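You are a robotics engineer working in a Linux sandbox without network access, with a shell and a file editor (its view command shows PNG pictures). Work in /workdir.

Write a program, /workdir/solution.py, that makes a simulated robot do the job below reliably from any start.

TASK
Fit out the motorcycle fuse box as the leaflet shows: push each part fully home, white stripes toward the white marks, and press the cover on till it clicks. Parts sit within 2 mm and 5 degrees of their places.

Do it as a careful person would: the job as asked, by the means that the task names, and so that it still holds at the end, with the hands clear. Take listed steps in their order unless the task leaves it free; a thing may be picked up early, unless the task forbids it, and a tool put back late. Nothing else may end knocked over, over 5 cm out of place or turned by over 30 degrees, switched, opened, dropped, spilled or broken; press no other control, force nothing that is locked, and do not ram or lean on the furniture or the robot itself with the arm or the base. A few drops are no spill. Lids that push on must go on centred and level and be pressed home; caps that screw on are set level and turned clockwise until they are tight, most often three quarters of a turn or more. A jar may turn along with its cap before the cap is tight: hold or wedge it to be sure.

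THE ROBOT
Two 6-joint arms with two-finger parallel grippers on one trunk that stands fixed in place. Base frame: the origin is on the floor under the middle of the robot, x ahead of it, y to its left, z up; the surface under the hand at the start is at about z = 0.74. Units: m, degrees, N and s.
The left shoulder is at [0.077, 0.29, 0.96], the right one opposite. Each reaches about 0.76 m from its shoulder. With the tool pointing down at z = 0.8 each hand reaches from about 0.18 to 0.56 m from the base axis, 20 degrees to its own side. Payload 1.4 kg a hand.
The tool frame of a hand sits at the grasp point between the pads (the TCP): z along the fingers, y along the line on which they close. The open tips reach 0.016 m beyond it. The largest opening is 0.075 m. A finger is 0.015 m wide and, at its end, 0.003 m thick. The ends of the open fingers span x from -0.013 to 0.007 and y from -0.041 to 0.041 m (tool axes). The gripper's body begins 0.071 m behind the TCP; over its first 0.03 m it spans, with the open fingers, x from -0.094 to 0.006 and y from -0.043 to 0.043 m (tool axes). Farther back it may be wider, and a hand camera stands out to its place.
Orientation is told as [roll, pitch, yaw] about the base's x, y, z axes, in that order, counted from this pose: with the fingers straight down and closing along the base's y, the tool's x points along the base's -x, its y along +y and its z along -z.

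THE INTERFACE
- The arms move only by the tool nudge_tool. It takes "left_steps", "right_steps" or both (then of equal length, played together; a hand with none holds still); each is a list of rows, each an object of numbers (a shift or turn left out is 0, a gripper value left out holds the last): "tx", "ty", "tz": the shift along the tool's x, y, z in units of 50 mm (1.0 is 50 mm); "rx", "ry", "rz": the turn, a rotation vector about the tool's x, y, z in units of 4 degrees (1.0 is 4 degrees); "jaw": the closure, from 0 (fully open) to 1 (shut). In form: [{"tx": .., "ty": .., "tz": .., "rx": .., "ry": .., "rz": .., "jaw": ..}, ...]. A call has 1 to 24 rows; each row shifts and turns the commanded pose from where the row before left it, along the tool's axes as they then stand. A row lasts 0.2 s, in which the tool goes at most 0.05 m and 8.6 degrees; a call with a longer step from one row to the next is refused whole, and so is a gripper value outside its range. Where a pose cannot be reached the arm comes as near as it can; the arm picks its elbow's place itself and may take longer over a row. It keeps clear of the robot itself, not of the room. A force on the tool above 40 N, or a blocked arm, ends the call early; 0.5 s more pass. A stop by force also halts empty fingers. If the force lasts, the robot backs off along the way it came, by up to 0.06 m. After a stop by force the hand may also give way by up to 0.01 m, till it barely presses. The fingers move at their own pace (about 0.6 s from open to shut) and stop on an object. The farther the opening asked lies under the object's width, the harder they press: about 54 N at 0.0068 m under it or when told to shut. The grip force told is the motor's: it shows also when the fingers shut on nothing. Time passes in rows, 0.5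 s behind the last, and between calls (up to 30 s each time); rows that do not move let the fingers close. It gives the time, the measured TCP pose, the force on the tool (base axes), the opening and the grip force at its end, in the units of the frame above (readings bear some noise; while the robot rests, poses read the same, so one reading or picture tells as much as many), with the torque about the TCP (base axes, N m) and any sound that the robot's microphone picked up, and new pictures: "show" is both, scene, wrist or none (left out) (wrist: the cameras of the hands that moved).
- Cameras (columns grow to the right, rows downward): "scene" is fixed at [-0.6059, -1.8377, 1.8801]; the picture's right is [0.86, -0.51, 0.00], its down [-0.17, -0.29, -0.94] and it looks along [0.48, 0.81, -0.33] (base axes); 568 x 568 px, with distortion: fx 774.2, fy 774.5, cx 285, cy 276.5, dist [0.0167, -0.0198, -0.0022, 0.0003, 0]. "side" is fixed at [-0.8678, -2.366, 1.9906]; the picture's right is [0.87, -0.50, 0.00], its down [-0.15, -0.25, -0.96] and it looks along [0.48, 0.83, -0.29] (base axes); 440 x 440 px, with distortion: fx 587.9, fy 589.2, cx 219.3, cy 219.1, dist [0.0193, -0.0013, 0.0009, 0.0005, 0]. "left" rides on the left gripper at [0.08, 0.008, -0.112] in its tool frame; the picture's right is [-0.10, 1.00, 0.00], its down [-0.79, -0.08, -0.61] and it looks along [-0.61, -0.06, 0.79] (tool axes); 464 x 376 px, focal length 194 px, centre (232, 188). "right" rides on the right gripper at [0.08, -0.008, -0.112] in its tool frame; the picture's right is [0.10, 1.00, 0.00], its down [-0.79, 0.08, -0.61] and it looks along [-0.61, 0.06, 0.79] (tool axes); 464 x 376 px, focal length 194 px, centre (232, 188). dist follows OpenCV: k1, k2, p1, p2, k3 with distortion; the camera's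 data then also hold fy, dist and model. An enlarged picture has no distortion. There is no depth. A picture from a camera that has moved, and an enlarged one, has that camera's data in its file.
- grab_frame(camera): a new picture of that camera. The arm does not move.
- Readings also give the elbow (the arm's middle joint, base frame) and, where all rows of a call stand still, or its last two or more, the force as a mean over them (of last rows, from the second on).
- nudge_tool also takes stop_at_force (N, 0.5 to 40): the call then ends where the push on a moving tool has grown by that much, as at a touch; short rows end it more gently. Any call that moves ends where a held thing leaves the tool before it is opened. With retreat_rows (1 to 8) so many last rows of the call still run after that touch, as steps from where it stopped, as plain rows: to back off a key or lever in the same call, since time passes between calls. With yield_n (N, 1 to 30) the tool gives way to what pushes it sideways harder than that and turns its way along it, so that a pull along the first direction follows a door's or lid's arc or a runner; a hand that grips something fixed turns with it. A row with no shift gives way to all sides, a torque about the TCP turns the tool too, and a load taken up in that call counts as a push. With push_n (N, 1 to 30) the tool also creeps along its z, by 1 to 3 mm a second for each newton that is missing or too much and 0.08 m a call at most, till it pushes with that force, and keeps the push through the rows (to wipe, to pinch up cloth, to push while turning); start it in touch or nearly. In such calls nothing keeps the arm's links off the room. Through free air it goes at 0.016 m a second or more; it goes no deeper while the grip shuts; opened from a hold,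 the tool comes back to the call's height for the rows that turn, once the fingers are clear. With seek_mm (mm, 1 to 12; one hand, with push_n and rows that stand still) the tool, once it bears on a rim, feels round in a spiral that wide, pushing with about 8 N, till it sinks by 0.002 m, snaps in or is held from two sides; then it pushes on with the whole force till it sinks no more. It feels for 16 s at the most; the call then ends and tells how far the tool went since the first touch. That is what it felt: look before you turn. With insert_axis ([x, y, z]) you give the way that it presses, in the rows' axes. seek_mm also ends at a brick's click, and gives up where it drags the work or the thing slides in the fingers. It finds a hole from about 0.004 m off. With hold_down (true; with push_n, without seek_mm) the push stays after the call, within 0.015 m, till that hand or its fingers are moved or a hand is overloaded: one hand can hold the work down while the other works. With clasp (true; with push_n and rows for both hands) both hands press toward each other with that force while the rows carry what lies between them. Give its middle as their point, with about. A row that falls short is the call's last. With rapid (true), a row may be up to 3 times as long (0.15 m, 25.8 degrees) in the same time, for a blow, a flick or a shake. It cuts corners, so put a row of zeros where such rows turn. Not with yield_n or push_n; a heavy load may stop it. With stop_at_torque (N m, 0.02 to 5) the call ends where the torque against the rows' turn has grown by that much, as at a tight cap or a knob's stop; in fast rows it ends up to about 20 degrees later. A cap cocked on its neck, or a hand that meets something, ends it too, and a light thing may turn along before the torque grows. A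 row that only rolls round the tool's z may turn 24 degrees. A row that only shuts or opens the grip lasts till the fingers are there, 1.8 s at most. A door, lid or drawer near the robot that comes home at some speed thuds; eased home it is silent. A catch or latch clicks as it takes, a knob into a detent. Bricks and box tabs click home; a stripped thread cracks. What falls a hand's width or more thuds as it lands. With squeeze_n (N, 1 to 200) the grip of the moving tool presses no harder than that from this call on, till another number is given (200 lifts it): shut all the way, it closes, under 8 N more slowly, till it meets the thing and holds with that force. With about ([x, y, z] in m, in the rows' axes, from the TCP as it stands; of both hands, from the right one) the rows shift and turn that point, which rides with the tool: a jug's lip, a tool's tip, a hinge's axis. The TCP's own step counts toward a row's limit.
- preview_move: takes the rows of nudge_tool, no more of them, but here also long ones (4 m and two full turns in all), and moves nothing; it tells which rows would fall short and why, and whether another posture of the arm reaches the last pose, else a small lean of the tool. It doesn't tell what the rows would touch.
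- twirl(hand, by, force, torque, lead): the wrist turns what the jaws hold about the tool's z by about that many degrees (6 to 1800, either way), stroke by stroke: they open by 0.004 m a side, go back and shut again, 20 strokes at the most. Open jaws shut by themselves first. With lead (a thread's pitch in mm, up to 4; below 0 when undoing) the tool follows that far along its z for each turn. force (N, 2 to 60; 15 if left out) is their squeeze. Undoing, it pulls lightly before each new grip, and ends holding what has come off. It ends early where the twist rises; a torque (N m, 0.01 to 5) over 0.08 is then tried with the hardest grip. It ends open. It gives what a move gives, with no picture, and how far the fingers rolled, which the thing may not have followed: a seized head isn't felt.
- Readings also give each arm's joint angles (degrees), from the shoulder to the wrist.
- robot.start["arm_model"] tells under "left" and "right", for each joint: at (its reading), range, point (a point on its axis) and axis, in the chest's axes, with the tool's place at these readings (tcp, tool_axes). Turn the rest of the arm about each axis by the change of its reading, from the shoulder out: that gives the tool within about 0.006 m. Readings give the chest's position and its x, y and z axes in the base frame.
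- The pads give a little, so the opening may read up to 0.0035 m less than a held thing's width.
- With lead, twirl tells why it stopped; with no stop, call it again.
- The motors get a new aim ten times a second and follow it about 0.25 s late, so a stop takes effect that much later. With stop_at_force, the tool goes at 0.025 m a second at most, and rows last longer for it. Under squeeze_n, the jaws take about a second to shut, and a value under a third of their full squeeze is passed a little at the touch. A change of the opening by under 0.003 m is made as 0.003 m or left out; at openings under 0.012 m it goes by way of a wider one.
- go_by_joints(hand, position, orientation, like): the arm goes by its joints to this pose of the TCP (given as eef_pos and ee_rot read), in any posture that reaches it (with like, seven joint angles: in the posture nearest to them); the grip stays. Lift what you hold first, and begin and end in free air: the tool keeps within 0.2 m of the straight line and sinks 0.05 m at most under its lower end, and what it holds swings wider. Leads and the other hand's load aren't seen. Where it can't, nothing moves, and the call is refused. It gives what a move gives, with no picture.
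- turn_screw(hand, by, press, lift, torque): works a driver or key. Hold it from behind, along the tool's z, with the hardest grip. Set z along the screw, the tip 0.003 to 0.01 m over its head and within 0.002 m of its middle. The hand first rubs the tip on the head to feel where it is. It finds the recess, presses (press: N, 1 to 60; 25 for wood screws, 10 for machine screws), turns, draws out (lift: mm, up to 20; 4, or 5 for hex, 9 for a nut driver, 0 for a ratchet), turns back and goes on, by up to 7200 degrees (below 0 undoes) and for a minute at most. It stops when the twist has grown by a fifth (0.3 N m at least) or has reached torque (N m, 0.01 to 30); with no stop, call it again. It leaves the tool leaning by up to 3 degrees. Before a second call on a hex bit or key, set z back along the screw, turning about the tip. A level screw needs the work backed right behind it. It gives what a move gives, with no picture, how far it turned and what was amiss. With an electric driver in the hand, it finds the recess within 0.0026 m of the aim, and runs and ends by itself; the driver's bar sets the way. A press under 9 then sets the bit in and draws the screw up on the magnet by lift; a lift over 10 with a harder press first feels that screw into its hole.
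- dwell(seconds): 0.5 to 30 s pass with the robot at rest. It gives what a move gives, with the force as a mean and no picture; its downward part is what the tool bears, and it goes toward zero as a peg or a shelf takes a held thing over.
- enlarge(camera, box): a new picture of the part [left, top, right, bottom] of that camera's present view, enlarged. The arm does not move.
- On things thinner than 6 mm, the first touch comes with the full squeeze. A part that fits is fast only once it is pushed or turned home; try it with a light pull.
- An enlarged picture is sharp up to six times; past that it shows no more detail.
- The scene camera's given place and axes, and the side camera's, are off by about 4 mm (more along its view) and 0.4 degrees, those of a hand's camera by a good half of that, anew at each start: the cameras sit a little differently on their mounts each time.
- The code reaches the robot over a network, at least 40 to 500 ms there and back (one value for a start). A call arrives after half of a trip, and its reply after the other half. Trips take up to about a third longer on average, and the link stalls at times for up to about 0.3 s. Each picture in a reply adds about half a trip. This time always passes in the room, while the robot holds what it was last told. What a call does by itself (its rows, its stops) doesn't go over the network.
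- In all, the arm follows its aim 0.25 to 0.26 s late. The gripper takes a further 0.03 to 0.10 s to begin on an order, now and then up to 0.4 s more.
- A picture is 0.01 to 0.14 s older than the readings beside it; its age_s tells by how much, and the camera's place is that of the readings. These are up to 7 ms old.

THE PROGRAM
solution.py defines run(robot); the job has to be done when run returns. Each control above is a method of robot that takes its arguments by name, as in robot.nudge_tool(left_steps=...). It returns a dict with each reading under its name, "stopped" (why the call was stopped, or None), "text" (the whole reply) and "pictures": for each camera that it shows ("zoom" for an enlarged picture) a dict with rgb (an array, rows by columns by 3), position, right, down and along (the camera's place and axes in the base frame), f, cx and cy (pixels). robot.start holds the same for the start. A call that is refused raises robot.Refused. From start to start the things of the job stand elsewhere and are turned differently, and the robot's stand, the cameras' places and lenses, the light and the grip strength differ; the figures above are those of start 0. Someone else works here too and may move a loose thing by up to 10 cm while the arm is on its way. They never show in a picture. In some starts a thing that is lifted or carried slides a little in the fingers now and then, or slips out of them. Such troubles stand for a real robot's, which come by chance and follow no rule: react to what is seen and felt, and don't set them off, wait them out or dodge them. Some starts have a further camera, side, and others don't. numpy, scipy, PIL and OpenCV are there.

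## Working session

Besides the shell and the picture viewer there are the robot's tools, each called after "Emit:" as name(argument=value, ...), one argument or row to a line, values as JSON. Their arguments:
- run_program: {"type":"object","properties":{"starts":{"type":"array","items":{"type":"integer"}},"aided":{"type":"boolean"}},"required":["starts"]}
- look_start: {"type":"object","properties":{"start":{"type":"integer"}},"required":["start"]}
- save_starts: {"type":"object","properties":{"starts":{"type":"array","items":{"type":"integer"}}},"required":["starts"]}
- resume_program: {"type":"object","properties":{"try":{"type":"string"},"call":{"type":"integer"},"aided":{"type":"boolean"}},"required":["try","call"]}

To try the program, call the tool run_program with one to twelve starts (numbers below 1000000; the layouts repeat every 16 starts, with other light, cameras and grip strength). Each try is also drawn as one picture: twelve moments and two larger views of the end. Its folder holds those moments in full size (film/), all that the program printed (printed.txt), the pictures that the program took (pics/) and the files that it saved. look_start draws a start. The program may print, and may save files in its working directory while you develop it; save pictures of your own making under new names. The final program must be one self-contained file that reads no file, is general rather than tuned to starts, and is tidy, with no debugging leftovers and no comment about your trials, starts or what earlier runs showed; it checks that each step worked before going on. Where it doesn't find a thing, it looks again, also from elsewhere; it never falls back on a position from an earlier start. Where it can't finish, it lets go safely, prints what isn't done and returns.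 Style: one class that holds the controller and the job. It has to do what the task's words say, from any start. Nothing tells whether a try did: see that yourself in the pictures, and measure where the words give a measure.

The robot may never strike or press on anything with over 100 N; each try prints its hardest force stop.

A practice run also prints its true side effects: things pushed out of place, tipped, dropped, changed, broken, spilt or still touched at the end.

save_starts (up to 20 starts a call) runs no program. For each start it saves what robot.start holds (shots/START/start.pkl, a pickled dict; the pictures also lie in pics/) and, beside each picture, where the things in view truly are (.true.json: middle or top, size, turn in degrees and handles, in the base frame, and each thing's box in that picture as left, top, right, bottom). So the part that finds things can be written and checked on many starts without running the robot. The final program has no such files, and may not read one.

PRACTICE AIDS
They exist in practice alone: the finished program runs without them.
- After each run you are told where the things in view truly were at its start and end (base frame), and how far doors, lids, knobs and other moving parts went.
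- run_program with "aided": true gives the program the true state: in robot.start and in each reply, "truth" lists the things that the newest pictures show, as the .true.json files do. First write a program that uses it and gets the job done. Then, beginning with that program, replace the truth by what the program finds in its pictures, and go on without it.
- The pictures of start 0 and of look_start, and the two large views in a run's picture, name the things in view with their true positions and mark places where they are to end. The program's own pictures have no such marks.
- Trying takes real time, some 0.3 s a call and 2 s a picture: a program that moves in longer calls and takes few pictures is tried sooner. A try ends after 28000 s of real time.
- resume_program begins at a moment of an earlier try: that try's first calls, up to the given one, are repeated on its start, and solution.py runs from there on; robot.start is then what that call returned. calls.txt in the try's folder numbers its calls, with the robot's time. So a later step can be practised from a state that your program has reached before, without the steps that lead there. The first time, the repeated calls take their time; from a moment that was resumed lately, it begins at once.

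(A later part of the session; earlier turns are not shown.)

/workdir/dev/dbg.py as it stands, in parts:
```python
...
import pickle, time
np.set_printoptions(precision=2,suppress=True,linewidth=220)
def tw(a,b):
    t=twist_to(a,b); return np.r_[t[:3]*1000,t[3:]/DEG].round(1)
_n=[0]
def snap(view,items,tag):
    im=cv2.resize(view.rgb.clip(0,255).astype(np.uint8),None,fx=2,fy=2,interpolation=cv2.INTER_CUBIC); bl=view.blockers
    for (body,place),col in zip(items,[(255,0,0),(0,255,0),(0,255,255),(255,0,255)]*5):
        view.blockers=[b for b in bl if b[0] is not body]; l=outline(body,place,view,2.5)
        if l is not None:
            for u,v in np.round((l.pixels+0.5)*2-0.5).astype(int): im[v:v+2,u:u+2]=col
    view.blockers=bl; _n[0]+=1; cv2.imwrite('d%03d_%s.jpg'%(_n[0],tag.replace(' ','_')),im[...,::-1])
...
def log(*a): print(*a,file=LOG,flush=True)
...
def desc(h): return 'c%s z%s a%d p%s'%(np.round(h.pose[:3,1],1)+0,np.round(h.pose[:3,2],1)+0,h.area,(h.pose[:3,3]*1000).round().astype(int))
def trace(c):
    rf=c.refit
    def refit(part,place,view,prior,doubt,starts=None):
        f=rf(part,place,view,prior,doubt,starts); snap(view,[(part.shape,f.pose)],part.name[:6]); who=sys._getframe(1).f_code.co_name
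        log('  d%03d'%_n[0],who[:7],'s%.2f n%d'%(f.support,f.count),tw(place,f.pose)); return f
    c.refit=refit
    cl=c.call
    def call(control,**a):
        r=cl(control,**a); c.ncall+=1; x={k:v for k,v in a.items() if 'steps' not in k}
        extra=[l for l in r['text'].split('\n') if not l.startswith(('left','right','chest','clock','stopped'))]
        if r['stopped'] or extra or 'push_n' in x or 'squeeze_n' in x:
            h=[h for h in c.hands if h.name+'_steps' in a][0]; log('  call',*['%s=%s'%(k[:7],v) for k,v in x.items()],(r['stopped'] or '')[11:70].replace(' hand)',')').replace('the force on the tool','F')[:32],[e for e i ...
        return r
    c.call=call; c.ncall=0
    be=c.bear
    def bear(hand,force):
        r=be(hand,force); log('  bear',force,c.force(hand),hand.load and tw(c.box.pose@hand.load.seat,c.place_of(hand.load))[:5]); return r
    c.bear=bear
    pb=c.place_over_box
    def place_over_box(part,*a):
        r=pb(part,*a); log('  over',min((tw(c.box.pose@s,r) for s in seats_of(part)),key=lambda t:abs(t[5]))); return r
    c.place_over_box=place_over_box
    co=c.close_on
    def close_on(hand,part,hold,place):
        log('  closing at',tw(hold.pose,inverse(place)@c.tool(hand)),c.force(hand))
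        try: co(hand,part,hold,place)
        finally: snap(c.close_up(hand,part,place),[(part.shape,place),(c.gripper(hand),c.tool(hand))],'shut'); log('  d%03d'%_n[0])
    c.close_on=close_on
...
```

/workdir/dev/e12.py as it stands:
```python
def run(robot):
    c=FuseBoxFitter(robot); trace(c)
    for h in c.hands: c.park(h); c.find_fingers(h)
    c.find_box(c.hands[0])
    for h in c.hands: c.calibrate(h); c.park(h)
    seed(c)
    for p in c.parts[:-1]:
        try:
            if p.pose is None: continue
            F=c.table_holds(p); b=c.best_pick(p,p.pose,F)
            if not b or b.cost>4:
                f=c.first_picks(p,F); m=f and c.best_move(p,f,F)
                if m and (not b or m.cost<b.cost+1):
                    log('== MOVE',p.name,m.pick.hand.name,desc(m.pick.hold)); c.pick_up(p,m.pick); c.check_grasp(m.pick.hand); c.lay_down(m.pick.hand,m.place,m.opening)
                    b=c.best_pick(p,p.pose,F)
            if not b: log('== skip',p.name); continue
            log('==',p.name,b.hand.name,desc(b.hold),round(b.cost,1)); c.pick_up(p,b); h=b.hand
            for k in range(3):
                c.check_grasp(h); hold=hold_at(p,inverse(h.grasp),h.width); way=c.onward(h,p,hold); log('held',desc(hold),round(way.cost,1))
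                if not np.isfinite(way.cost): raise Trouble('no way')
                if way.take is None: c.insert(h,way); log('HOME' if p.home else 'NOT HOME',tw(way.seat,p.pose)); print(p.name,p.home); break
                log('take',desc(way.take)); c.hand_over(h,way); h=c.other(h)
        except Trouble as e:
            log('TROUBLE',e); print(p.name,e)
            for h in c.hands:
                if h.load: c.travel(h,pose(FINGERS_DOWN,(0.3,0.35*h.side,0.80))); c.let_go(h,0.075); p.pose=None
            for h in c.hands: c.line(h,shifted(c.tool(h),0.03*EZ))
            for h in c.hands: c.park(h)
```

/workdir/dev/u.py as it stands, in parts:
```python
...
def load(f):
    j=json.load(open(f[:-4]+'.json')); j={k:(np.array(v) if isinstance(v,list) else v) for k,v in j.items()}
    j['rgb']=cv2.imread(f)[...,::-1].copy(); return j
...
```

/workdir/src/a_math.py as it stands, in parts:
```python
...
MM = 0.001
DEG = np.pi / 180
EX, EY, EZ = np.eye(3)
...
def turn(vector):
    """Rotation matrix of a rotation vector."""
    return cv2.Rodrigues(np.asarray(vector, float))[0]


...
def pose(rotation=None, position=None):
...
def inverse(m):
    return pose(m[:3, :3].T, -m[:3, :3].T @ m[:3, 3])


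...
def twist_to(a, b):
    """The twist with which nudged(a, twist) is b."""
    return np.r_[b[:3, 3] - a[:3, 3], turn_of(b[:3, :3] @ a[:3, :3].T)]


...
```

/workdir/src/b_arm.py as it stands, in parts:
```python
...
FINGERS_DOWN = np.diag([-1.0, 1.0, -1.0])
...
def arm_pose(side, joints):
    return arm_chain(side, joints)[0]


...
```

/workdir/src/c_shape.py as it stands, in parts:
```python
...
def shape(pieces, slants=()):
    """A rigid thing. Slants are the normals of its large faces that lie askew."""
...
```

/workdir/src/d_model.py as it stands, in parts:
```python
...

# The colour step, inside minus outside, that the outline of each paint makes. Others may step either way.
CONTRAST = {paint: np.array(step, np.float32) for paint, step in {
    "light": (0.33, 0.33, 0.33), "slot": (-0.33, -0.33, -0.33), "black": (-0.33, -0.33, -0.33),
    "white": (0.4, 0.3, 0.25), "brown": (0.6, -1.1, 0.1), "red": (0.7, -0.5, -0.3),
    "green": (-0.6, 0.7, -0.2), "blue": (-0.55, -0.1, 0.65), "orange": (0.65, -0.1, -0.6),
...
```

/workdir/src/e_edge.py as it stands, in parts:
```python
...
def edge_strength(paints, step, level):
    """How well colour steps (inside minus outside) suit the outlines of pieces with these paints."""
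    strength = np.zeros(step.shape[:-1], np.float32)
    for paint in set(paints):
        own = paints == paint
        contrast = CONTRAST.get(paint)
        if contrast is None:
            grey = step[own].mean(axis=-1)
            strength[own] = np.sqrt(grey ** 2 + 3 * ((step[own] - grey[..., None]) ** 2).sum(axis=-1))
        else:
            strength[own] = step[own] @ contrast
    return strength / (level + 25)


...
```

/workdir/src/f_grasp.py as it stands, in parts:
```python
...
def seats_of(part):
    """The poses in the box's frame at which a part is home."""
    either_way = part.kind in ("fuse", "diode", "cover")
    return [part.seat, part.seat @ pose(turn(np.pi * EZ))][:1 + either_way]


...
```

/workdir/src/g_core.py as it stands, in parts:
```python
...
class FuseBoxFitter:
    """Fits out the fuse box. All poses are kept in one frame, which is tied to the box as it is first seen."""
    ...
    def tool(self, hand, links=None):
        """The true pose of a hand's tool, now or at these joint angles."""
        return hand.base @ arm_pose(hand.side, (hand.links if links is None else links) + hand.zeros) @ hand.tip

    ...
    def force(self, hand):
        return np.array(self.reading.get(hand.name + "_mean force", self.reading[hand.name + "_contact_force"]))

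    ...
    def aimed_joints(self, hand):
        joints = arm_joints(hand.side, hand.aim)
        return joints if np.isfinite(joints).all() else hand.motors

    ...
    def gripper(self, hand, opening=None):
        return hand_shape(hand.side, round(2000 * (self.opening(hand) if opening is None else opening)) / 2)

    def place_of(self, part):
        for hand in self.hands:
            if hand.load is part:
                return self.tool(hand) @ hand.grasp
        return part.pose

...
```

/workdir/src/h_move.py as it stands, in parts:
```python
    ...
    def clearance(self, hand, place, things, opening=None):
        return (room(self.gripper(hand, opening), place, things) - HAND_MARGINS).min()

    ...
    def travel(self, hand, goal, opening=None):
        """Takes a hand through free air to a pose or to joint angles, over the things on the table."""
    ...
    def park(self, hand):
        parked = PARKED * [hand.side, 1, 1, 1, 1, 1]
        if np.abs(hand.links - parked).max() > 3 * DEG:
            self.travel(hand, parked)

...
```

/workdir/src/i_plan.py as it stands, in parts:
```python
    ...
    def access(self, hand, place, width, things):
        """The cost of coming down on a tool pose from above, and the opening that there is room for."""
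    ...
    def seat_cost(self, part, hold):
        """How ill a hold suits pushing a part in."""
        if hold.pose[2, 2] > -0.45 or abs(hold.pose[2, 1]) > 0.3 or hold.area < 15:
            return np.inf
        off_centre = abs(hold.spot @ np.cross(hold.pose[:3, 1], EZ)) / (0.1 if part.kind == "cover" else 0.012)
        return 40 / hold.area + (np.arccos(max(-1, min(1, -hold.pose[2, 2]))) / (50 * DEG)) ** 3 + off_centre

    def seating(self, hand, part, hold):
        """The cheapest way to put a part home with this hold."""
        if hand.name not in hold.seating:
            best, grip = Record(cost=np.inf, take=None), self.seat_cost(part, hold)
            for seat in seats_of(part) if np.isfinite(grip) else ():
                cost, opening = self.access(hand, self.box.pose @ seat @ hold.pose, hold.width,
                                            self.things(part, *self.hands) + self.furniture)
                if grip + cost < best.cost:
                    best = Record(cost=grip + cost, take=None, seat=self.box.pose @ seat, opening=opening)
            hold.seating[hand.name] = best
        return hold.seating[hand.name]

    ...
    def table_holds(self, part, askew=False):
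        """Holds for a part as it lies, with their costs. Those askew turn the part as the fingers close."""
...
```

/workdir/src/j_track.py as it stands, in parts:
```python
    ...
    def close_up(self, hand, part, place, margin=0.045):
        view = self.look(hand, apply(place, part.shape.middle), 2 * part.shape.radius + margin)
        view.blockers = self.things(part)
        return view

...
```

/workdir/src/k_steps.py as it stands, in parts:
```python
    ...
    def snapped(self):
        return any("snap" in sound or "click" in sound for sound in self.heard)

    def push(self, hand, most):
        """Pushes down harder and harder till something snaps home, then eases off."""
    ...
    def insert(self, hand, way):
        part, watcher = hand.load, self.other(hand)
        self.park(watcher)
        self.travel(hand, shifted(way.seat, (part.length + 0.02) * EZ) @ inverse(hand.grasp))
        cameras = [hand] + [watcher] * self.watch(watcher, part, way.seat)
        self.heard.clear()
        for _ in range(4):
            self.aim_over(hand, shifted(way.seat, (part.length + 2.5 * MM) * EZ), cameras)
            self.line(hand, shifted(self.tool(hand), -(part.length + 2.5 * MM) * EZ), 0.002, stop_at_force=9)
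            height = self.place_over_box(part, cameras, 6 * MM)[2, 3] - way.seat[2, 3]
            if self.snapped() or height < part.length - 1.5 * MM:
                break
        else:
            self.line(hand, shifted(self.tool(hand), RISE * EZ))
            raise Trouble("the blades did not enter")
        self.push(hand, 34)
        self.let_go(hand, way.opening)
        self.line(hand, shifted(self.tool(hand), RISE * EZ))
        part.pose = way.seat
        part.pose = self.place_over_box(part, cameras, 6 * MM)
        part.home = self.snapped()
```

Emit:
run_program(
  starts=[6,1],
)

```text
start 6: the program ran to its end; ended at 292 s after 125 calls; force stops 0; side effects: none; picture: runs/018_start6/film.png
truly, at the start (base frame, m): red blade fuse middle [0.368, 0.273, 0.742], turned 74.0 degrees; green blade fuse middle [0.418, 0.151, 0.742], turned -67.0 degrees; blue blade fuse middle [0.417, 0.037, 0.742], turned 89.0 degrees; orange blade fuse middle [0.656, 0.168, 0.742], turned 66.0 degrees; yellow blade fuse middle [0.487, 0.314, 0.742], turned 163.0 degrees; purple blade fuse middle [0.641, 0.1, 0.742], turned 51.0 degrees; black relay middle [0.372, -0.279, 0.754], turned -149.0 degrees; black relay middle [0.727, -0.274, 0.754], turned -38.0 degrees; black relay middle [0.493, -0.234, 0.754], turned -65.0 degrees; flasher can middle [0.695, 0.07, 0.755], turned 86.0 degrees; ignition module middle [0.541, -0.215, 0.754], turned 112.0 degrees; brown diode middle [0.527, 0.098, 0.746], turned -169.0 degrees; clear fuse cover middle [0.322, -0.076, 0.752], turned 43.0 degrees; fuse holder middle [0.535, 0.21, 0.748], turned -90.0 degrees; relay holder middle [0.545, -0.35, 0.748], turned -90.0 degrees
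truly, at the end (base frame, m): red blade fuse middle [0.368, 0.273, 0.742], turned 74.0 degrees; green blade fuse middle [0.418, 0.151, 0.742], turned -67.0 degrees; blue blade fuse middle [0.417, 0.037, 0.742], turned 89.0 degrees; orange blade fuse middle [0.656, 0.168, 0.742], turned 66.0 degrees; yellow blade fuse middle [0.487, 0.314, 0.742], turned 163.0 degrees; purple blade fuse middle [0.641, 0.1, 0.742], turned 51.0 degrees; black relay middle [0.372, -0.279, 0.754], turned -149.0 degrees; black relay middle [0.727, -0.274, 0.754], turned -38.0 degrees; black relay middle [0.493, -0.234, 0.754], turned -65.0 degrees; flasher can middle [0.695, 0.07, 0.755], turned 86.0 degrees; ignition module middle [0.541, -0.215, 0.754], turned 112.0 degrees; brown diode middle [0.527, 0.098, 0.746], turned -169.0 degrees; clear fuse cover middle [0.322, -0.076, 0.752], turned 43.0 degrees; relay holder middle [0.545, -0.35, 0.748], turned -90.0 degrees; fuse holder middle [0.535, 0.21, 0.748], turned -90.0 degrees; leaflet middle [0.833, 0.086, 0.873], turned -89.0 degrees
none mean [ 0.03  0.2  -0.17  0.24  0.08 -0.07] sd [0.11 0.27 0.21 0.55 0.38 0.27] 
   motor-cmd [1.21 1.86 2.26] true-motor [0.5  0.97 0.47] true-cmd [1.26 2.51 2.68]
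fast3 mean [ 0.   -0.05  0.17  0.13 -0.02 -0.04] sd [0.05 0.08 0.17 0.13 0.08 0.07] 
   motor-cmd [0.66 0.25 0.83] true-motor [0.15 0.54 0.23] true-cmd [0.56 0.4  1.02]
fast2 mean [ 0.06 -0.08  0.25 -0.03  0.01  0.  ] sd [0.09 0.16 0.08 0.11 0.21 0.12] 
   motor-cmd [0.79 0.91 1.38] true-motor [0.2  0.49 0.17] true-cmd [0.8  0.92 1.49]
slow mean [-0.   -0.24  0.28  0.11 -0.04 -0.09] sd [0.06 0.09 0.27 0.2  0.07 0.05] 
   motor-cmd [0.92 0.59 1.11] true-motor [0.13 0.52 0.23] true-cmd [0.89 0.43 1.27]
slow6 mean [ 0.04 -0.23  0.3   0.15 -0.12 -0.07] sd [0.08 0.09 0.19 0.16 0.08 0.1 ] 
   motor-cmd [0.98 0.52 0.94] true-motor [0.21 0.45 0.18] true-cmd [0.92 0.75 1.04]
0 [ 0.08 -0.02 -0.05 -0.15]
1 [ 0.63  0.49 -0.36 -0.35]
2 [-0.24  0.01  0.1  -0.14]
3 [ 0.24  0.5  -0.94 -0.51]
4 [ 0.67  0.7  -0.74 -0.6 ]
5 [ 0.8   0.49 -0.4  -0.53]
clock: 291.7
left_eef_pos: [0.2983, 0.47, 0.9974]
left_ee_rot: [0.4, -10.5, 34.9]
left_contact_force: [0.3, -0.5, -0.2]
left_mean force: [-0.09, -0.15, -0.05]
left_torque: [-0.01, 0.01, 0.0]
left_grip_width: 0.0749
left_finger_force: 0.1
left_joint angles: [-35.2, 4.4, 0.0, 95.1, 69.9, 90.3, -0.3]
left_elbow: [0.093, 0.3229, 1.223]
right_eef_pos: [0.5365, -0.0914, 0.8486]
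right_ee_rot: [-0.8, -38.4, 2.6]
right_contact_force: [0.9, 0.6, 0.5]
right_mean force: [-0.37, -0.2, -0.06]
right_torque: [0.02, -0.04, -0.02]
right_grip_width: 0.0749
right_finger_force: 0.2
right_joint angles: [27.0, 38.2, 0.0, 89.1, 17.1, 105.6, 19.7]
right_elbow: [0.2229, -0.217, 1.1668]
right joints allow a turn about the tool's z of: [100.0, -140.0]
chest position: [0.0, -0.0, 0.9601]
chest axes: [[1.0, 0.0, 0.0], [0.0, 1.0, 0.0], [0.0, 0.0, 1.0]]

start 1: the program ran to its end; ended at 279 s after 125 calls; force stops 0; side effects: none; picture: runs/018_start1/film.png
truly, at the start (base frame, m): red blade fuse middle [0.494, 0.194, 0.742], turned -45.0 degrees; green blade fuse middle [0.436, 0.206, 0.742], turned 146.0 degrees; blue blade fuse middle [0.435, 0.034, 0.742], turned -157.0 degrees; orange blade fuse middle [0.393, 0.008, 0.742], turned -108.0 degrees; yellow blade fuse middle [0.326, 0.086, 0.742], turned -91.0 degrees; purple blade fuse middle [0.588, 0.494, 0.742], turned -82.0 degrees; black relay middle [0.686, -0.206, 0.754], turned 66.0 degrees; black relay middle [0.689, 0.013, 0.754], turned -58.0 degrees; black relay middle [0.376, -0.327, 0.754], turned -136.0 degrees; flasher can middle [0.32, 0.161, 0.755], turned -173.0 degrees; ignition module middle [0.59, -0.25, 0.772], turned -90.0 degrees; brown diode middle [0.38, 0.358, 0.746], turned -161.0 degrees; clear fuse cover middle [0.356, -0.097, 0.752], turned -126.0 degrees; relay holder middle [0.545, -0.25, 0.748], turned -90.0 degrees; fuse holder middle [0.535, 0.31, 0.748], turned -90.0 degrees
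truly, at the end (base frame, m): red blade fuse middle [0.494, 0.194, 0.742], turned -45.0 degrees; green blade fuse middle [0.436, 0.206, 0.742], turned 146.0 degrees; blue blade fuse middle [0.435, 0.034, 0.742], turned -157.0 degrees; orange blade fuse middle [0.393, 0.008, 0.742], turned -108.0 degrees; yellow blade fuse middle [0.326, 0.086, 0.742], turned -91.0 degrees; purple blade fuse middle [0.588, 0.494, 0.742], turned -82.0 degrees; black relay middle [0.686, -0.206, 0.754], turned 66.0 degrees; black relay middle [0.689, 0.013, 0.754], turned -58.0 degrees; black relay middle [0.376, -0.327, 0.754], turned -136.0 degrees; flasher can middle [0.32, 0.161, 0.755], turned -173.0 degrees; ignition module middle [0.59, -0.25, 0.772], turned -90.0 degrees; brown diode middle [0.38, 0.358, 0.746], turned -161.0 degrees; clear fuse cover middle [0.356, -0.097, 0.752], turned -126.0 degrees; relay holder middle [0.545, -0.25, 0.748], turned -90.0 degrees; leaflet middle [0.831, 0.135, 0.873], turned -88.0 degrees; fuse holder middle [0.535, 0.31, 0.748], turned -90.0 degrees
none mean [ 0.04  0.17 -0.21  0.22  0.14  0.08] sd [0.09 0.24 0.2  0.5  0.31 0.24] 
   motor-cmd [1.34 1.6  1.97] true-motor [0.67 0.97 0.53] true-cmd [1.55 2.15 2.46]
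fast3 mean [ 0.04  0.18 -0.25  0.08  0.05  0.07] sd [0.05 0.07 0.27 0.11 0.07 0.09] 
   motor-cmd [0.84 0.94 1.16] true-motor [0.3  0.51 0.15] true-cmd [0.92 0.9  1.28]
fast2 mean [-0.01  0.17 -0.18  0.25  0.13  0.04] sd [0.06 0.11 0.21 0.13 0.16 0.19] 
   motor-cmd [1.16 0.6  2.01] true-motor [0.46 0.96 0.73] true-cmd [1.2  1.25 2.17]
slow mean [ 0.05  0.04 -0.18  0.14 -0.05 -0.02] sd [0.07 0.15 0.43 0.17 0.07 0.09] 
   motor-cmd [1.07 0.96 1.17] true-motor [0.43 0.59 0.31] true-cmd [0.98 0.95 1.46]
slow6 mean [-0.03  0.03  0.14  0.17 -0.01 -0.04] sd [0.08 0.1  0.24 0.17 0.07 0.09] 
   motor-cmd [0.98 0.95 1.73] true-motor [0.56 0.81 0.31] true-cmd [0.85 1.44 2.  ]
0 [ 0.08 -0.07 -0.12 -0.12]
1 [ 0.09  0.2  -0.6  -0.32]
2 [-0.13  0.16  0.59  0.52]
3 [ 0.58  0.08 -0.86 -1.27]
4 [ 0.71  0.46 -0.5  -0.18]
5 [ 0.6   0.17 -0.5  -0.56]
clock: 279.4
left_eef_pos: [0.3001, 0.4685, 0.9965]
left_ee_rot: [-0.2, -10.6, 35.0]
left_contact_force: [-0.2, 0.0, 0.2]
left_mean force: [-0.04, -0.05, 0.13]
left_torque: [-0.01, 0.04, 0.0]
left_grip_width: 0.075
left_finger_force: 0.0
left_joint angles: [-35.2, 4.5, 0.0, 95.2, 69.7, 89.7, -0.2]
left_elbow: [0.093, 0.3231, 1.223]
right_eef_pos: [0.5332, 0.0131, 0.8597]
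right_ee_rot: [-1.7, -42.0, 1.9]
right_contact_force: [0.9, -0.1, 0.5]
right_mean force: [-0.97, -1.03, 0.65]
right_torque: [-0.01, 0.0, -0.01]
right_grip_width: 0.075
right_finger_force: 0.2
right_joint angles: [38.7, 48.7, 0.0, 69.0, 27.4, 115.1, 29.4]
right_elbow: [0.2301, -0.164, 1.134]
right joints allow a turn about the tool's z of: [90.0, -150.0]
chest position: [0.0, -0.0001, 0.96]
chest axes: [[1.0, 0.0, 0.0], [0.0, 1.0, 0.0], [0.0, 0.0, 1.0]]
head pan, tilt: [0.9, 58.9]
```

```bash
cd /workdir && python3 - <<'E'
s=open('dev/dbg.py').read()
i=s.index('def trace(c):')
s=s[:i]+'''class Proxy:
    def __init__(s,robot): s.r=robot; s.start=robot.start; s.Refused=robot.Refused; s.n=0
    def __getattr__(s,k):
        f=getattr(s.r,k)
        def g(**a):
            s.n+=1; return f(**a)
        return g
def checkpoint(c,tag=''):
    st={k:v for k,v in c.__dict__.items() if k!='robot' and not callable(v)}
    st['reading']={k:v for k,v in c.reading.items() if k!='pictures'}; st['_start']=c.robot.start
    caches=[(p,p.seat_holds) for p in c.parts]
    for p,_ in caches: p.seat_holds={}
    pickle.dump(st,open('state_%04d.pkl'%c.robot.n,'wb')); log('## call',c.robot.n,tag)
    for p,v in caches: p.seat_holds=v
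def restore(robot,path):
    st=pickle.load(open(path,'rb')); c=FuseBoxFitter.__new__(FuseBoxFitter); c.robot=Proxy(robot); c.robot.start=st.pop('_start'); c.__dict__.update(st)
    c.robot.n=int(path[-8:-4]); return c
def wrap(c,name):
    def deco(f):
        old=getattr(c,name); setattr(c,name,lambda *a,**k: f(old,*a,**k))
    return deco
def trace(c):
    @wrap(c,'refit')
    def _(old,part,place,view,*a,**k):
        f=old(part,place,view,*a,**k); snap(view,[(part.shape,f.pose)],part.name[:6]); who=sys._getframe(2).f_code.co_name
        log('  d%03d'%_n[0],who[:7],'s%.2f n%d'%(f.support,f.count),tw(place,f.pose)); return f
    @wrap(c,'call')
    def _(old,control,**a):
        r=old(control,**a); x={k:v for k,v in a.items() if 'steps' not in k}
        known=('eef_pos','ee_rot','contact_force','mean force','_torque:','grip_width','finger_force','joint angles','_elbow','chest','clock','stopped','stops so far','joints allow','head pan')
        extra=[l[:150] for l in r['text'].split('\\n') if l and not any(k in l[:32] for k in known)]
        if r['stopped'] or extra or 'push_n' in x:
            h=([h for h in c.hands if h.name+'_steps' in a] or c.hands)[0]; st=(r['stopped'] or '')[11:]
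            log('  call',c.robot.n,*['%s=%s'%(k[:7],v) for k,v in x.items()],'touch' if 'as much as was asked' in st else st[:160],extra or '',c.force(h).round(0),round(c.opening(h)*1000,1))
        return r
    @wrap(c,'bear')
    def _(old,hand,force):
        r=old(hand,force); log('  bear',force,c.force(hand).round(0),hand.load and tw(c.box.pose@hand.load.seat,c.place_of(hand.load))[:5]); return r
    @wrap(c,'place_over_box')
    def _(old,part,*a):
        r=old(part,*a); log('  over',min((tw(c.box.pose@s,r) for s in seats_of(part)),key=lambda t:abs(t[5]))); return r
    @wrap(c,'settle')
    def _(old,hand,goal,*a,**k):
        out=[tw(goal,c.tool(hand))]; cm=c.command
        def command(*a,**k):
            r=cm(*a,**k); out.append(tw(goal,c.tool(hand))); return r
        c.command=command
        try: return old(hand,goal,*a,**k)
        finally: del c.command; log('  settle',*['%s%s'%(t[:3],'R'*int(np.linalg.norm(t[3:])>1.3)) for t in out])
    @wrap(c,'close_on')
    def _(old,hand,part,hold,place):
        t=tw(hold.pose,inverse(place)@c.tool(hand)); F=c.force(hand).round(0)
        try: old(hand,part,hold,place)
        finally: snap(c.close_up(hand,part,place),[(part.shape,place),(c.gripper(hand),c.tool(hand))],'shut'); log('  d%03d shut at'%_n[0],t,F,round(c.opening(hand)*1000,1))
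import sys
'''
s=s.replace("np.set_printoptions(precision=2,suppress=True,linewidth=220)","np.set_printoptions(suppress=True,linewidth=220,formatter={'float':lambda x:'%g'%(round(x,2)+0)})")
open('dev/dbg.py','w').write(s)

s=open('src/i_plan.py').read()
s=s.replace('''            for seat in seats_of(part) if np.isfinite(grip) else ():
                cost, opening = self.access(hand, self.box.pose @ seat @ hold.pose, hold.width,
                                            self.things(part, *self.hands) + self.furniture)
                if grip + cost < best.cost:
''','''            for seat in seats_of(part) if np.isfinite(grip) else ():
                place, things = self.box.pose @ seat @ hold.pose, self.things(part, *self.hands) + self.furniture
                cost, opening = self.access(hand, place, hold.width, things)
                if grip + cost < best.cost and self.clearance(hand, place, things, hold.width) > MM:
''')
s=s.replace('''        return 40 / hold.area + (np.arccos(max(-1, min(1, -hold.pose[2, 2]))) / (50 * DEG)) ** 3 + off_centre
''','''        lean, sideways = np.arccos(min(1, -hold.pose[2, 2])) / (50 * DEG), abs(hold.pose[1, 2])
        return 40 / hold.area + lean ** 3 + 3 * sideways ** 2 + off_centre
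''')
open('src/i_plan.py','w').write(s)

s=open('src/k_steps.py').read()
s=s.replace('''            height = self.place_over_box(part, cameras, 6 * MM)[2, 3] - way.seat[2, 3]
            if self.snapped() or height < part.length - 1.5 * MM:
                break
''','''            miss = twist_to(way.seat, self.place_over_box(part, cameras, 6 * MM))
            if self.snapped() or miss[2] < part.length - 2 * MM or np.abs(miss[:2]).max() < 0.9 * MM:
                break
''')
s=s.replace("self.push(hand, 34)","self.push(hand, 30)")
open('src/k_steps.py','w').write(s)
s=open('dev/e12.py').read()
s=s.replace("c=FuseBoxFitter(robot)","c=FuseBoxFitter(Proxy(robot))").replace("            F=c.table_holds(p); b=","            checkpoint(c,p.name); F=c.table_holds(p); b=")
open('dev/e12.py','w').write(s)
E
cat dev/t8.py | head -40; python3 - <<'E'
import cv2,numpy as np
for f in ('d028','d029'):
    import glob
    im=cv2.imread(glob.glob('/workdir/runs/017_start6/%s*'%f)[0])[...,::-1]; s=im.shape[1]/400
    print([im[int(y*s),int(x*s)] for x,y in ((200,150),(200,180),(200,210),(200,260),(200,60),(130,170))])
E
```

```text
from u import *
import time
for f in ('src/a_math.py','src/c_shape.py','src/e_edge.py','dev/boxm.py','dev/ba.py','dev/partm.py'): exec(open(f).read())
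G=pickle.load(open('dev/out/parts.pkl','rb')); OUT={}
for kind in PM:
    fn,P=PM[kind]; obs=[]; t0=time.time()
    for p in G[kind][:30]:
        t=p['truth']; paint=t['name'].split()[0] if kind=='fuse' else fn.__defaults__[0]; Bm=fn(P,paint); v=mkview(p); mid=(Bm.points.min(0)+Bm.points.max(0))/2; c=[]
        for R in rests(kind,Bm):
            for a in np.arange(24 if kind!='can' else 12)*(15 if kind!='can' else 30)*DEG:
                Rr=turn(EZ*a)@R; M=pose(Rr,np.array(t['centre'])-Rr@mid); c.append(slide_search(Bm,M,v,110,4))
        c.sort(key=lambda a:-a[0]); rs=[fit_edges(Bm,M,[v],belief(8,(3,3,10) if kind!='can' else 15),reaches=(12,8,6,4,3,2,2),spacing=4) for s,M in c[:10]]
        r=max(rs,key=evidence); obs.append(dict(views=[v],pose=r.pose,support=r.support,paint=paint,set=p['set'],tilt=t['tilt']))
    print(kind,'%.1f'%(time.time()-t0),np.round([o['support'] for o in obs],2)); OUT[kind]=obs
pickle.dump({k:[dict(pose=o['pose'],support=o['support'],paint=o['paint']) for o in v] for k,v in OUT.items()},open('dev/out/partfits.pkl','wb'))
ims=[]
for kind in PM:
    fn,P=PM[kind]; ims+=[draw(o['views'][0],fn(P,o['paint']),o['pose'])[20:-20,60:-60] for o in OUT[kind][1::3][:5]]
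show(tile(ims,5))
[array([191, 153, 140], dtype=uint8), array([61, 44, 34], dtype=uint8), array([213, 195, 171], dtype=uint8), array([197, 179, 157], dtype=uint8), array([201, 183, 161], dtype=uint8), array([208, 190, 168], dtype=uint8)]
[array([95, 69, 52], dtype=uint8), array([96, 70, 53], dtype=uint8), array([136, 119, 111], dtype=uint8), array([25, 24, 22], dtype=uint8), array([119, 115, 104], dtype=uint8), array([79, 80, 84], dtype=uint8)]
```

```bash
cd /workdir && python3 - <<'E'
s=open('src/d_model.py').read()
s=s.replace('''# The colour step, inside minus outside, that the outline of each paint makes. Others may step either way.
CONTRAST = {paint: np.array(step, np.float32) for paint, step in {''','''# The colour steps, inside minus outside, that the outline of each paint may make. Others may step any way.
CONTRAST = {paint: np.array(steps, np.float32).reshape(-1, 3).T for paint, steps in {''')
s=s.replace('"brown": (0.6, -1.1, 0.1)','"brown": [(0.6, -1.1, 0.1), (1, -0.7, -0.2)]')
open('src/d_model.py','w').write(s)
s=open('src/e_edge.py').read()
s=s.replace("strength[own] = step[own] @ contrast","strength[own] = (step[own] @ contrast).max(axis=-1)")
open('src/e_edge.py','w').write(s)
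E
./mk dev/dbg.py dev/e12.py
```

```text
(no output)
```

Emit:
run_program(
  starts=[6,0],
  aided=true,
)

```text
start 6: the program crashed; ended at 795 s after 393 calls; force stops 0; side effects: none; picture: runs/019_start6/film.png
truly, at the start (base frame, m): red blade fuse middle [0.368, 0.273, 0.742], turned 74.0 degrees; green blade fuse middle [0.418, 0.151, 0.742], turned -67.0 degrees; blue blade fuse middle [0.417, 0.037, 0.742], turned 89.0 degrees; orange blade fuse middle [0.656, 0.168, 0.742], turned 66.0 degrees; yellow blade fuse middle [0.487, 0.314, 0.742], turned 163.0 degrees; purple blade fuse middle [0.641, 0.1, 0.742], turned 51.0 degrees; black relay middle [0.372, -0.279, 0.754], turned -149.0 degrees; black relay middle [0.727, -0.274, 0.754], turned -38.0 degrees; black relay middle [0.493, -0.234, 0.754], turned -65.0 degrees; flasher can middle [0.695, 0.07, 0.755], turned 86.0 degrees; ignition module middle [0.541, -0.215, 0.754], turned 112.0 degrees; brown diode middle [0.527, 0.098, 0.746], turned -169.0 degrees; clear fuse cover middle [0.322, -0.076, 0.752], turned 43.0 degrees; fuse holder middle [0.535, 0.21, 0.748], turned -90.0 degrees; relay holder middle [0.545, -0.35, 0.748], turned -90.0 degrees
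truly, at the end (base frame, m): red blade fuse middle [0.368, 0.273, 0.742], turned 74.0 degrees; green blade fuse middle [0.418, 0.151, 0.742], turned -67.0 degrees; blue blade fuse middle [0.355, -0.377, 0.742], turned 139.0 degrees; orange blade fuse middle [0.656, 0.168, 0.742], turned 66.0 degrees; yellow blade fuse middle [0.487, 0.314, 0.742], turned 163.0 degrees; purple blade fuse middle [0.641, 0.1, 0.742], turned 51.0 degrees; black relay middle [0.562, 0.005, 0.782], turned -90.0 degrees; black relay middle [0.727, -0.274, 0.754], turned -38.0 degrees; black relay middle [0.301, -0.347, 0.754], turned -61.0 degrees; flasher can middle [0.562, -0.145, 0.786], turned -90.0 degrees; ignition module middle [0.614, -0.03, 0.79], turned -90.0 degrees; brown diode middle [0.452, 0.12, 0.746], turned -174.0 degrees; clear fuse cover middle [0.322, -0.076, 0.752], turned 43.0 degrees; relay holder middle [0.545, -0.35, 0.748], turned -90.0 degrees
ignition module True
diode the part is not where it was
start relay True
fan relay the part is not where it was
flasher True
red fuse the part is not where it was
green fuse the part is not where it was
blue fuse the fingers missed the part
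yellow fuse the part is not where it was
Traceback (most recent call last):
  File "solution.py", line 1516, in run
    log('== MOVE',p.name,m.pick.hand.name,desc(m.pick.hold)); c.pick_up(p,m.pick); c.check_grasp(m.pick.hand); c.lay_down(m.pick.hand,m.place,m.opening)
                                                              ~~~~~~~~~^^^^^^^^^^
  File "solution.py", line 1326, in pick_up
    part.pose = self.track(hand, part, part.pose, belief((3, 3, 1.5), (1.5, 1.5, 6)), 6 * MM)
                ~~~~~~~~~~^^^^^^^^^^^^^^^^^^^^^^^^^^^^^^^^^^^^^^^^^^^^^^^^^^^^^^^^^^^^^^^^^^^
  File "solution.py", line 1235, in track
    raise Trouble("the part is not where it was")
<run_path>.Trouble: the part is not where it was

During handling of the above exception, another exception occurred:

Traceback (most recent call last):
  File "solution.py", line 1529, in run
    for h in c.hands: c.line(h,shifted(c.tool(h),0.03*EZ))
                      ~~~~~~^^^^^^^^^^^^^^^^^^^^^^^^^^^^^^
  File "solution.py", line 783, in line
    raise Trouble("out of reach")
<run_path>.Trouble: out of reach

start 0: the program ran to its end; ended at 1312 s after 689 calls; force stops 4, the hardest at 50 N; side effects: none; picture: runs/019_start0/film.png
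truly, at the start (base frame, m): red blade fuse middle [0.584, 0.049, 0.742], turned 146.0 degrees; green blade fuse middle [0.474, 0.023, 0.742], turned 66.0 degrees; blue blade fuse middle [0.535, 0.074, 0.742], turned -63.0 degrees; orange blade fuse middle [0.366, 0.062, 0.742], turned 164.0 degrees; yellow blade fuse middle [0.647, 0.092, 0.742], turned 160.0 degrees; purple blade fuse middle [0.664, -0.16, 0.742], turned -157.0 degrees; black relay middle [0.346, -0.029, 0.754], turned 33.0 degrees; black relay middle [0.414, -0.271, 0.754], turned -54.0 degrees; black relay middle [0.406, -0.381, 0.754], turned 33.0 degrees; flasher can middle [0.519, 0.324, 0.755], turned -34.0 degrees; ignition module middle [0.421, -0.491, 0.752], turned -148.0 degrees; brown diode middle [0.414, 0.222, 0.746], turned 95.0 degrees; clear fuse cover middle [0.35, -0.137, 0.752], turned -13.0 degrees; fuse holder middle [0.535, 0.16, 0.748], turned -90.0 degrees
truly, at the end (base frame, m): 
ignition module False
diode True
start relay False
lights relay the fingers missed the part
fan relay True
flasher True
red fuse False
green fuse False
blue fuse no way
orange fuse True
yellow fuse the part is not where it was
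```

```bash
cd /workdir && for s in 6 0; do ls -l --time-style=full-iso runs/019_start$s/{d001*,state*,film.png} | awk '{print $7,$9}' | sort | sed -n '1p;$p'; ls runs/019_start$s/pics | wc -l; done; grep -v "place_o s" runs/019_start6/trace.txt | cut -c1-170 | awk '/## call.*diode/{f=1} f' | grep -v "^  over\|^  bear" | head -120
```

```text
00:00:00.000000000 runs/019_start6/film.png
13:17:12.179405534 runs/019_start6/state_0391.pkl
246
00:00:00.000000000 runs/019_start0/film.png
13:27:12.793963624 runs/019_start0/state_0689.pkl
420
## call 108 diode
== diode left c[0 1 0] z[-0.9 0 -0.5] a28 p[18  0  7] 3.2
  d024 track s0.06 n131 [0.1 0.2 -0.1 0 0 -0.7]
TROUBLE the part is not where it was
## call 115 start relay
== start relay right c[-1 0 0] z[0 1 0.2] a237 p[  0 -12   3] 2.2
  d025 track s0.92 n264 [-1.6 -1.4 -1.5 -0.2 0 -0.4]
  d026 track s0.87 n267 [0.1 1 0.1 0 -0.2 0.2]
  settle [0.2 0.5 -0.7]
  d027 shut at [-0.3 0.7 0.4 -0.1 0 -0.1] [0 0 1] 26.9
  d028 check_g s0.82 n196 [0.4 0.6 0.5 0 -0.4 0]
held c[-1 0 0] z[0 1 0.2] a264 p[  0 -11   3] 2.1
take c[0 1 0] z[0.6 0 -0.8] a114 p[-4  0 31]
  d029 check_g s0.74 n197 [-0.7 0.1 -0.4 0 0 0.1]
  d030 track s0.87 n162 [3.4 0.1 1 -0.5 0.2 0.4]
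  d031 track s0.90 n174 [-1.3 -1.2 0.7 0 -0.1 -0.2]
  settle [0.1 -0.4 2.3] [-0.6 -0.2 -0.8]
  d032 shut at [0.2 0.5 -0.9 -0.3 0.4 -0.3] [-1 1 1] 26.9
  d033 check_g s0.92 n224 [-0.3 -0.3 0 0.3 0.1 -0.1]
held c[0 1 0] z[0.6 0 -0.8] a133 p[-4  0 30] 0.8
  settle [0.8 2.4 -0.3] [1.1 1.2 -1.5] [2 0.1 -0.3] [0.9 0.6 -1.7] [0.5 -2 -1.2] [0.5 -2.1 0.5]
  settle [0.8 -1.6 -1.1] [0.9 -1.7 0.8] [0 -1 1.2] [-2.2 0.5 -1.5] [-1.3 0.4 -0.3] [1 -0.5 2.8]
  settle [0.2 -0.7 2] [-0.6 -0.1 0.6] [-2.6 1.6 -2.5] [2.4 -2 2.4] [-0.9 0.4 -2.8] [2.2 -1.8 1.8]
  settle [1.9 -1.3 1.6] [-1.3 1 -2.4] [1.8 -1.2 3.4] [-2.5 1.9 -2.7] [1.5 -1 2.9] [1 -0.5 1.7]
  settle [0.7 0.1 1.5] [0.1 0.6 0.6] [-0.2 0.8 0] [-0.3 0.9 -0.5] [0.8 0.1 -1.1] [1 0 -0.9]
  call 177 stop_at=9 touch  [-3 3 -1] 26.9
  settle [-2.1 0.7 -0.7] [-1.4 0.3 -1] [-0.4 -0.8 -1.2] [0.4 -1.3 -0.9] [-0.5 -0.7 -1.3] [-0.9 0.4 -1.3]
  settle [-1.9 0.4 -2.1] [-0.4 0.4 -0.3]
  settle [-0.9 1.4 -1.6] [1.6 -0.2 3.6] [-0.2 1 1] [-1.1 1.8 -1.7] [0.9 0.3 0.7] [0.8 0.5 0.6]
  settle [0.4 0.9 0.3] [0.4 0.8 0.4] [1 0.2 -0.8] [0.8 -0.7 -1.4] [0.1 -0.2 -1.2]
  settle [-0.5 0.4 -2.5] [0.7 -0.4 0.8] [-0.7 0.5 -1.1] [-0.3 0.3 -0.4]
  call 209 stop_at=9 touch  [-3 3 0] 26.9
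  settle [-1.7 1.3 -2.8] [-0.9 0.8 -1.8] [0.9 -0.5 1] [-1.3 0.9 -1.2] [1.4 -1 2.8] [0.9 -0.7 2]
  settle [0.3 -0.8 1.6] [-2.1 0.9 -1.9] [1.5 -1.6 2.8] [-1.3 0.4 -1.4] [0.5 -0.9 0.8] [1.3 -1.2 1.6]
  settle [0.5 -1.2 0.6] [-0.2 -0.7 -0.4] [1.6 -2 3.1] [0.1 0.6 -0.6] [0.2 0.5 -0.6]
  call 233 stop_at=9 touch  [-3 1 1] 26.9
  call 239  ['heard: snap'] [-4 2 24] 26.9
HOME [0.1 0.1 0.1 0.1 0.1 0.1]
## call 244 lights relay
== skip lights relay
## call 244 fan relay
== fan relay right c[1 0 0] z[0 1 0] a458 p[ 0 -2 11] 2.9
  d068 track s0.94 n208 [0.3 -1.1 0.4 -0.7 -0.2 -1]
  d069 track s0.91 n203 [-0.1 -0.1 -0.5 0 0 -0.1]
  settle [-0.4 -2.6 6.1] [-0.8 0.1 -1.9]
  call 251 stop_at=5 touch  [-1 0 1] 42.0
  d070 shut at [-2 -0.7 1.7 0.2 0.2 0.3] [-1 0 1] 26.9
  d071 check_g s0.83 n148 [-0.4 1 0.4 0.9 -0.1 0.2]
held c[1 0 0] z[0 1 0] a467 p[ 0 -2 12] 2.8
take c[0 1 0] z[0.8 0 -0.6] a134 p[-4  0 29]
  d072 check_g s0.89 n147 [0.2 0.1 0.1 -0.2 -0.1 -0.1]
  d073 track s0.73 n128 [1.3 -0.4 1.7 0.1 -0.2 0.7]
  d074 track s0.49 n175 [0.2 -2 -0.8 -0.4 -1.2 0.8]
TROUBLE the part is not where it was
## call 267 flasher
== MOVE flasher left c[0.9 -0.4 0] z[0.3 0.6 -0.8] a228 p[ -4 -10  33]
  d075 track s0.91 n207 [2.3 3.7 -1.3 4.7 -0.9 -0.4]
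  d076 track s0.63 n170 [0.9 -4.2 0.7 0 0.8 -0.5]
  settle [2.6 0.5 0.6] [-0.4 1.6 -4.1] [0.1 0.2 -0.6]
  d077 shut at [0.4 0.5 -0.1 -0.1 0 -0.3] [-2 1 -1] 28.7
  d078 check_g s0.79 n156 [-2.1 0 1.2 -0.1 -1.2 0.1]
  call 281 stop_at=6 touch  [1 0 -2] 28.3
== flasher left c[0.9 -0.4 0] z[0.4 0.9 0] a468 p[-1 -1 11] 1.6
  d079 track s0.72 n226 [1.2 2 -2.1 0.4 0.6 -0.1]
  d080 track s0.76 n225 [0.7 0 0.2 0 0.2 0.1]
  settle [-0.7 1.6 5.8] [0.5 0.3 -0.7]
  call 289 stop_at=5 touch  [-1 1 2] 44.4
  d081 shut at [-1 -1.7 1.3 0.4 -0.1 0.1] [-1 1 2] 28.3
  d082 check_g s0.74 n170 [-0.3 -1 2.1 -1 1.7 0.6]
held c[0.9 -0.5 0] z[0.5 0.9 0] a488 p[ 0 -2 12] 1.5
take c[0.5 0.9 0] z[0.4 -0.2 -0.9] a284 p[-2  1 31]
  d083 check_g s0.81 n173 [0.5 0.7 -1.2 -1.5 -0.8 0.3]
  d084 track s0.92 n124 [0.1 3.3 1.8 -3.7 -5 3.4]
  d085 track s0.92 n137 [-0.2 0.8 -0.1 -0.4 -0.5 0.6]
  settle [-2.5 1.9 -0.1] [-2.5 1.9 -0.3] [0.6 1.3 1.8] [0.4 0.4 0.4]
  d086 shut at [-0.4 -0.5 -0.3 -0.4 0.2 0.5] [0 0 1] 28.3
  d087 check_g s0.91 n213 [1.4 0.5 -1.3 -0.3 0.5 0.2]
held c[0.5 0.9 0] z[0.4 -0.2 -0.9] a256 p[-2  1 32] 0.6
  call 314  ['left hand out of reach, approached as far as the arm can: row 3 (row 3: the arm would meet the other arm; short by 0.011 m and 1.0 degrees)'] [-1 2 -1] 74.9
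  settle [3.4 1.5 -2.4] [2.8 0.4 -3.4] [1.5 -0.4 -2] [-0.2 -1 -0.2] [-2.1 -1.6 -0.6] [1.9 -0.3 3.7]
  call 323 stop_at=9 touch  [-3 -1 0] 28.3
  call 330  ['heard: snap'] [-2 -1 26] 28.3
HOME [0.9 -0.7 -0.5 0.1 -0.6 0.5]
## call 336 red fuse
== red fuse left c[-1 0 0] z[0 -1 0] a24 p[ 0 14 -1] 2.9
  d094 track s0.00 n0 [0 0 0 0 0 0]
TROUBLE the part is not where it was
  call 343  ['left hand out of reach, approached as far as the arm can: row 4 (row 4: joint 4 at its end (1 is at the shoulder); short by 0.031 m and 7.0 degrees)'] [-2 -
## call 344 green fuse
== green fuse left c[-1 0 0] z[0 -1 0] a24 p[ 0 14 -1] 2.9
  call 345  ["left hand out of reach, approached as far as the arm can: row 14 (row 14: the arm would meet the robot's body; short by 0.021 m and 8.0 degrees)"] [2 0 0] 3
  d095 track s0.00 n0 [0 0 0 0 0 0]
TROUBLE the part is not where it was
## call 350 blue fuse
== blue fuse right c[-1 0 0] z[0 -1 -0.1] a23 p[ 0 14  1] 3.6
  d096 track s0.87 n143 [-0.5 -0.9 0.6 -0.9 0 -0.5]
  d097 track s0.84 n139 [-0.7 0.6 0.1 -0.4 0.2 0.4]
  settle [-2.6 -2.3 1.8] [0 0 0.2]
  call 357 stop_at=5 touch  [1 0 1] 33.3
  d098 shut at [0.1 1.3 0 0.4 -0.2 -0.1] [1 0 1] 17.5
  d099 check_g s0.84 n114 [-1.3 0.9 1.3 -0.1 0.1 0.1]
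held c[-1 0 0] z[0 -1 -0.1] a27 p[ 1 14  2] 3.0
take c[0 -1 0] z[-0.7 0 -0.7] a59 p[ 7  0 21]
  d100 check_g s0.84 n115 [-1 -1.1 -0.7 -1 -0.7 0.1]
  call 366  ['left hand out of reach, approached as far as the arm can: row 6 (row 6: joint 4 at its end (1 is at the shoulder); short by 0.011 m and 1.0 degrees)'] [0 1 
  d101 track s0.77 n97 [-2.5 0.6 -4.2 -4.1 -1 0.8]
  d102 track s0.83 n60 [0 -2.4 1.5 1.2 0.4 -0.3]
  call 371 stop_at=10  ['left hand out of reach, approached as far as the arm can: row 2 (row 2: joint 4 at its end (1 is at the shoulder); short by 0.021 m and 5.0 degre
  call 372 stop_at=10  ['left hand out of reach, approached as far as the arm can: row 2 (row 2: joint 4 at its end (1 is at the shoulder); short by 0.009 m and 2.0 degre
  call 373  ['left hand out of reach, approached as far as the arm can: row 1 (row 1: joint 4 at its end (1 is at the shoulder); short by 0.006 m and 6.0 degrees)'] [0 1 
  call 374  ['left hand out of reach, approached as far as the arm can: row 8 (row 8: joint 4 at its end (1 is at the shoulder); short by 0.006 m and 1.0 degrees)'] [0 -2
  call 379  ['left hand out of reach, approached as far as the arm can: row 4 (row 4: joint 4 at its end (1 is at the shoulder); short by 0.013 m and 5.0 degrees)'] [2 0 
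  settle [-197.2 209.7 174.8]R [-218.3 202.6 167.3]R [-88.3 301 253.3]R [-112.7 342.3 668.1]R [-61.2 219.7 381.7]R
  d103 shut at [74.9 126.3 419.7 -2.4 24.2 -16.5] [0 0 -2] 17.1
TROUBLE the fingers missed the part
  call 390  ['left hand out of reach, approached as far as the arm can: row 5 (row 5: joint 4 at its end (1 is at the shoulder); short by 0.011 m and 4.0 degrees)'] [0 0 
## call 391 orange fuse
== skip orange fuse
## call 391 yellow fuse
== MOVE yellow fuse left c[1 0 0] z[0 -1 0] a45 p[ 0 14  6]
```

```bash
cd /workdir && cat > dev/e14.py <<'E'
def run(robot):
    c=FuseBoxFitter(robot); h=c.hands[0]; D={}
    for k in c.hands: c.park(k)
    c.travel(h,pose(turn(-37*DEG*EY)@FINGERS_DOWN,(0.56,0.05,0.88))); q=c.aimed_joints(h).copy(); q0=q.copy(); m0=h.motors.copy()
    for j in range(6):
        out=[]
        for s in [1]*10+[-1]*20+[1]*14:
            a=q.copy(); q[j]+=s*(0.12 if j<3 else 0.2)*DEG
            c.command({h.name:[arm_pose(h.side,(a+q)/2),arm_pose(h.side,q)]},still=2); out.append(np.r_[q-q0,h.motors-q0]/DEG)
        D[j]=np.array(out)
    pickle.dump(D,open('log.pkl','wb'))
E
./mk dev/dbg.py dev/e14.py; for s in 6 0; do grep -h "^  over\|stop_at=9\|HOME\|^==\|snap\|TROUBLE" runs/019_start$s/trace.txt | grep -B1 -A1 "stop_at=9" | grep -v "^--\|stop_at" | cut -c8-40 | paste - - ; done
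```

```text
[-2.2 1 10.9 -0.1 0.3 0.1]	[0.1 0 6.8 0.3 -1.1 0.1]
[-0.7 0.5 11.8 -0.1 -0.3 -0.4]	[-1.1 0.8 11.8 0.4 -0.6 -0.2]
[-1.4 0.7 11.4 0.3 0.9 -0.1]	[-1.1 0.5 11.5 0.3 0.7 0]
[-0.6 0.1 11.7 0.2 0.1 0.1]	[0.2 0 6.3 0.1 -0.1 0.1]
[0.4 -0.7 15.7 0.1 -0.6 -0.3]	[-0.2 -0.7 9.2 -0.5 -0.8 -0.3]
[-1.2 -0.1 9.2 0.1 0.3 -0.2]	[0.1 0 6.7 0 0.1 -0.1]
[0 0.2 10.4 -0.8 -0.2 0.5]	[-1 0.3 9.4 -1.1 -0.3 0.7]
[-0.3 0.5 10.5 -0.3 -0.1 -0.4]	[-0.1 0.7 10.6 -0.5 -0.4 -0.3]
[0.5 -0.3 13.4 0.3 -0.3 -0.4]	[1.1 0.8 10.4 0.3 -0.3 -0.4]
[0.5 0.1 12.5 -0.5 0.7 -0.2]	[0.3 0.2 7.6 -0.5 -0.2 0.1]
[0.4 0.1 14.4 -0.6 -1.3 0.2]	[-0.3 0.1 6.6 1.9 -0.3 -0.2]
[0.2 0.1 9.6 -0.7 0.4 0.2]	[0.2 0.1 6.3 -0.7 0.3 0.1]
[0.5 -0.2 7.5 0.3 -0.7 -0.4]	[1.1 -0.1 5.9 1 -1.8 -0.7]
[-0.2 -0.2 7.7 -0.7 0.3 0]	[0.4 -0.1 6.2 0 0 -0.1]
[0.5 0.1 9.3 0.3 -0.3 -0.4]	[0.3 0.2 5.6 0 -0.2 -0.6]
[0.6 0 9.4 0.7 -0.4 0.2]	[0.5 0.2 4.9 0.6 -1 0.3]
```

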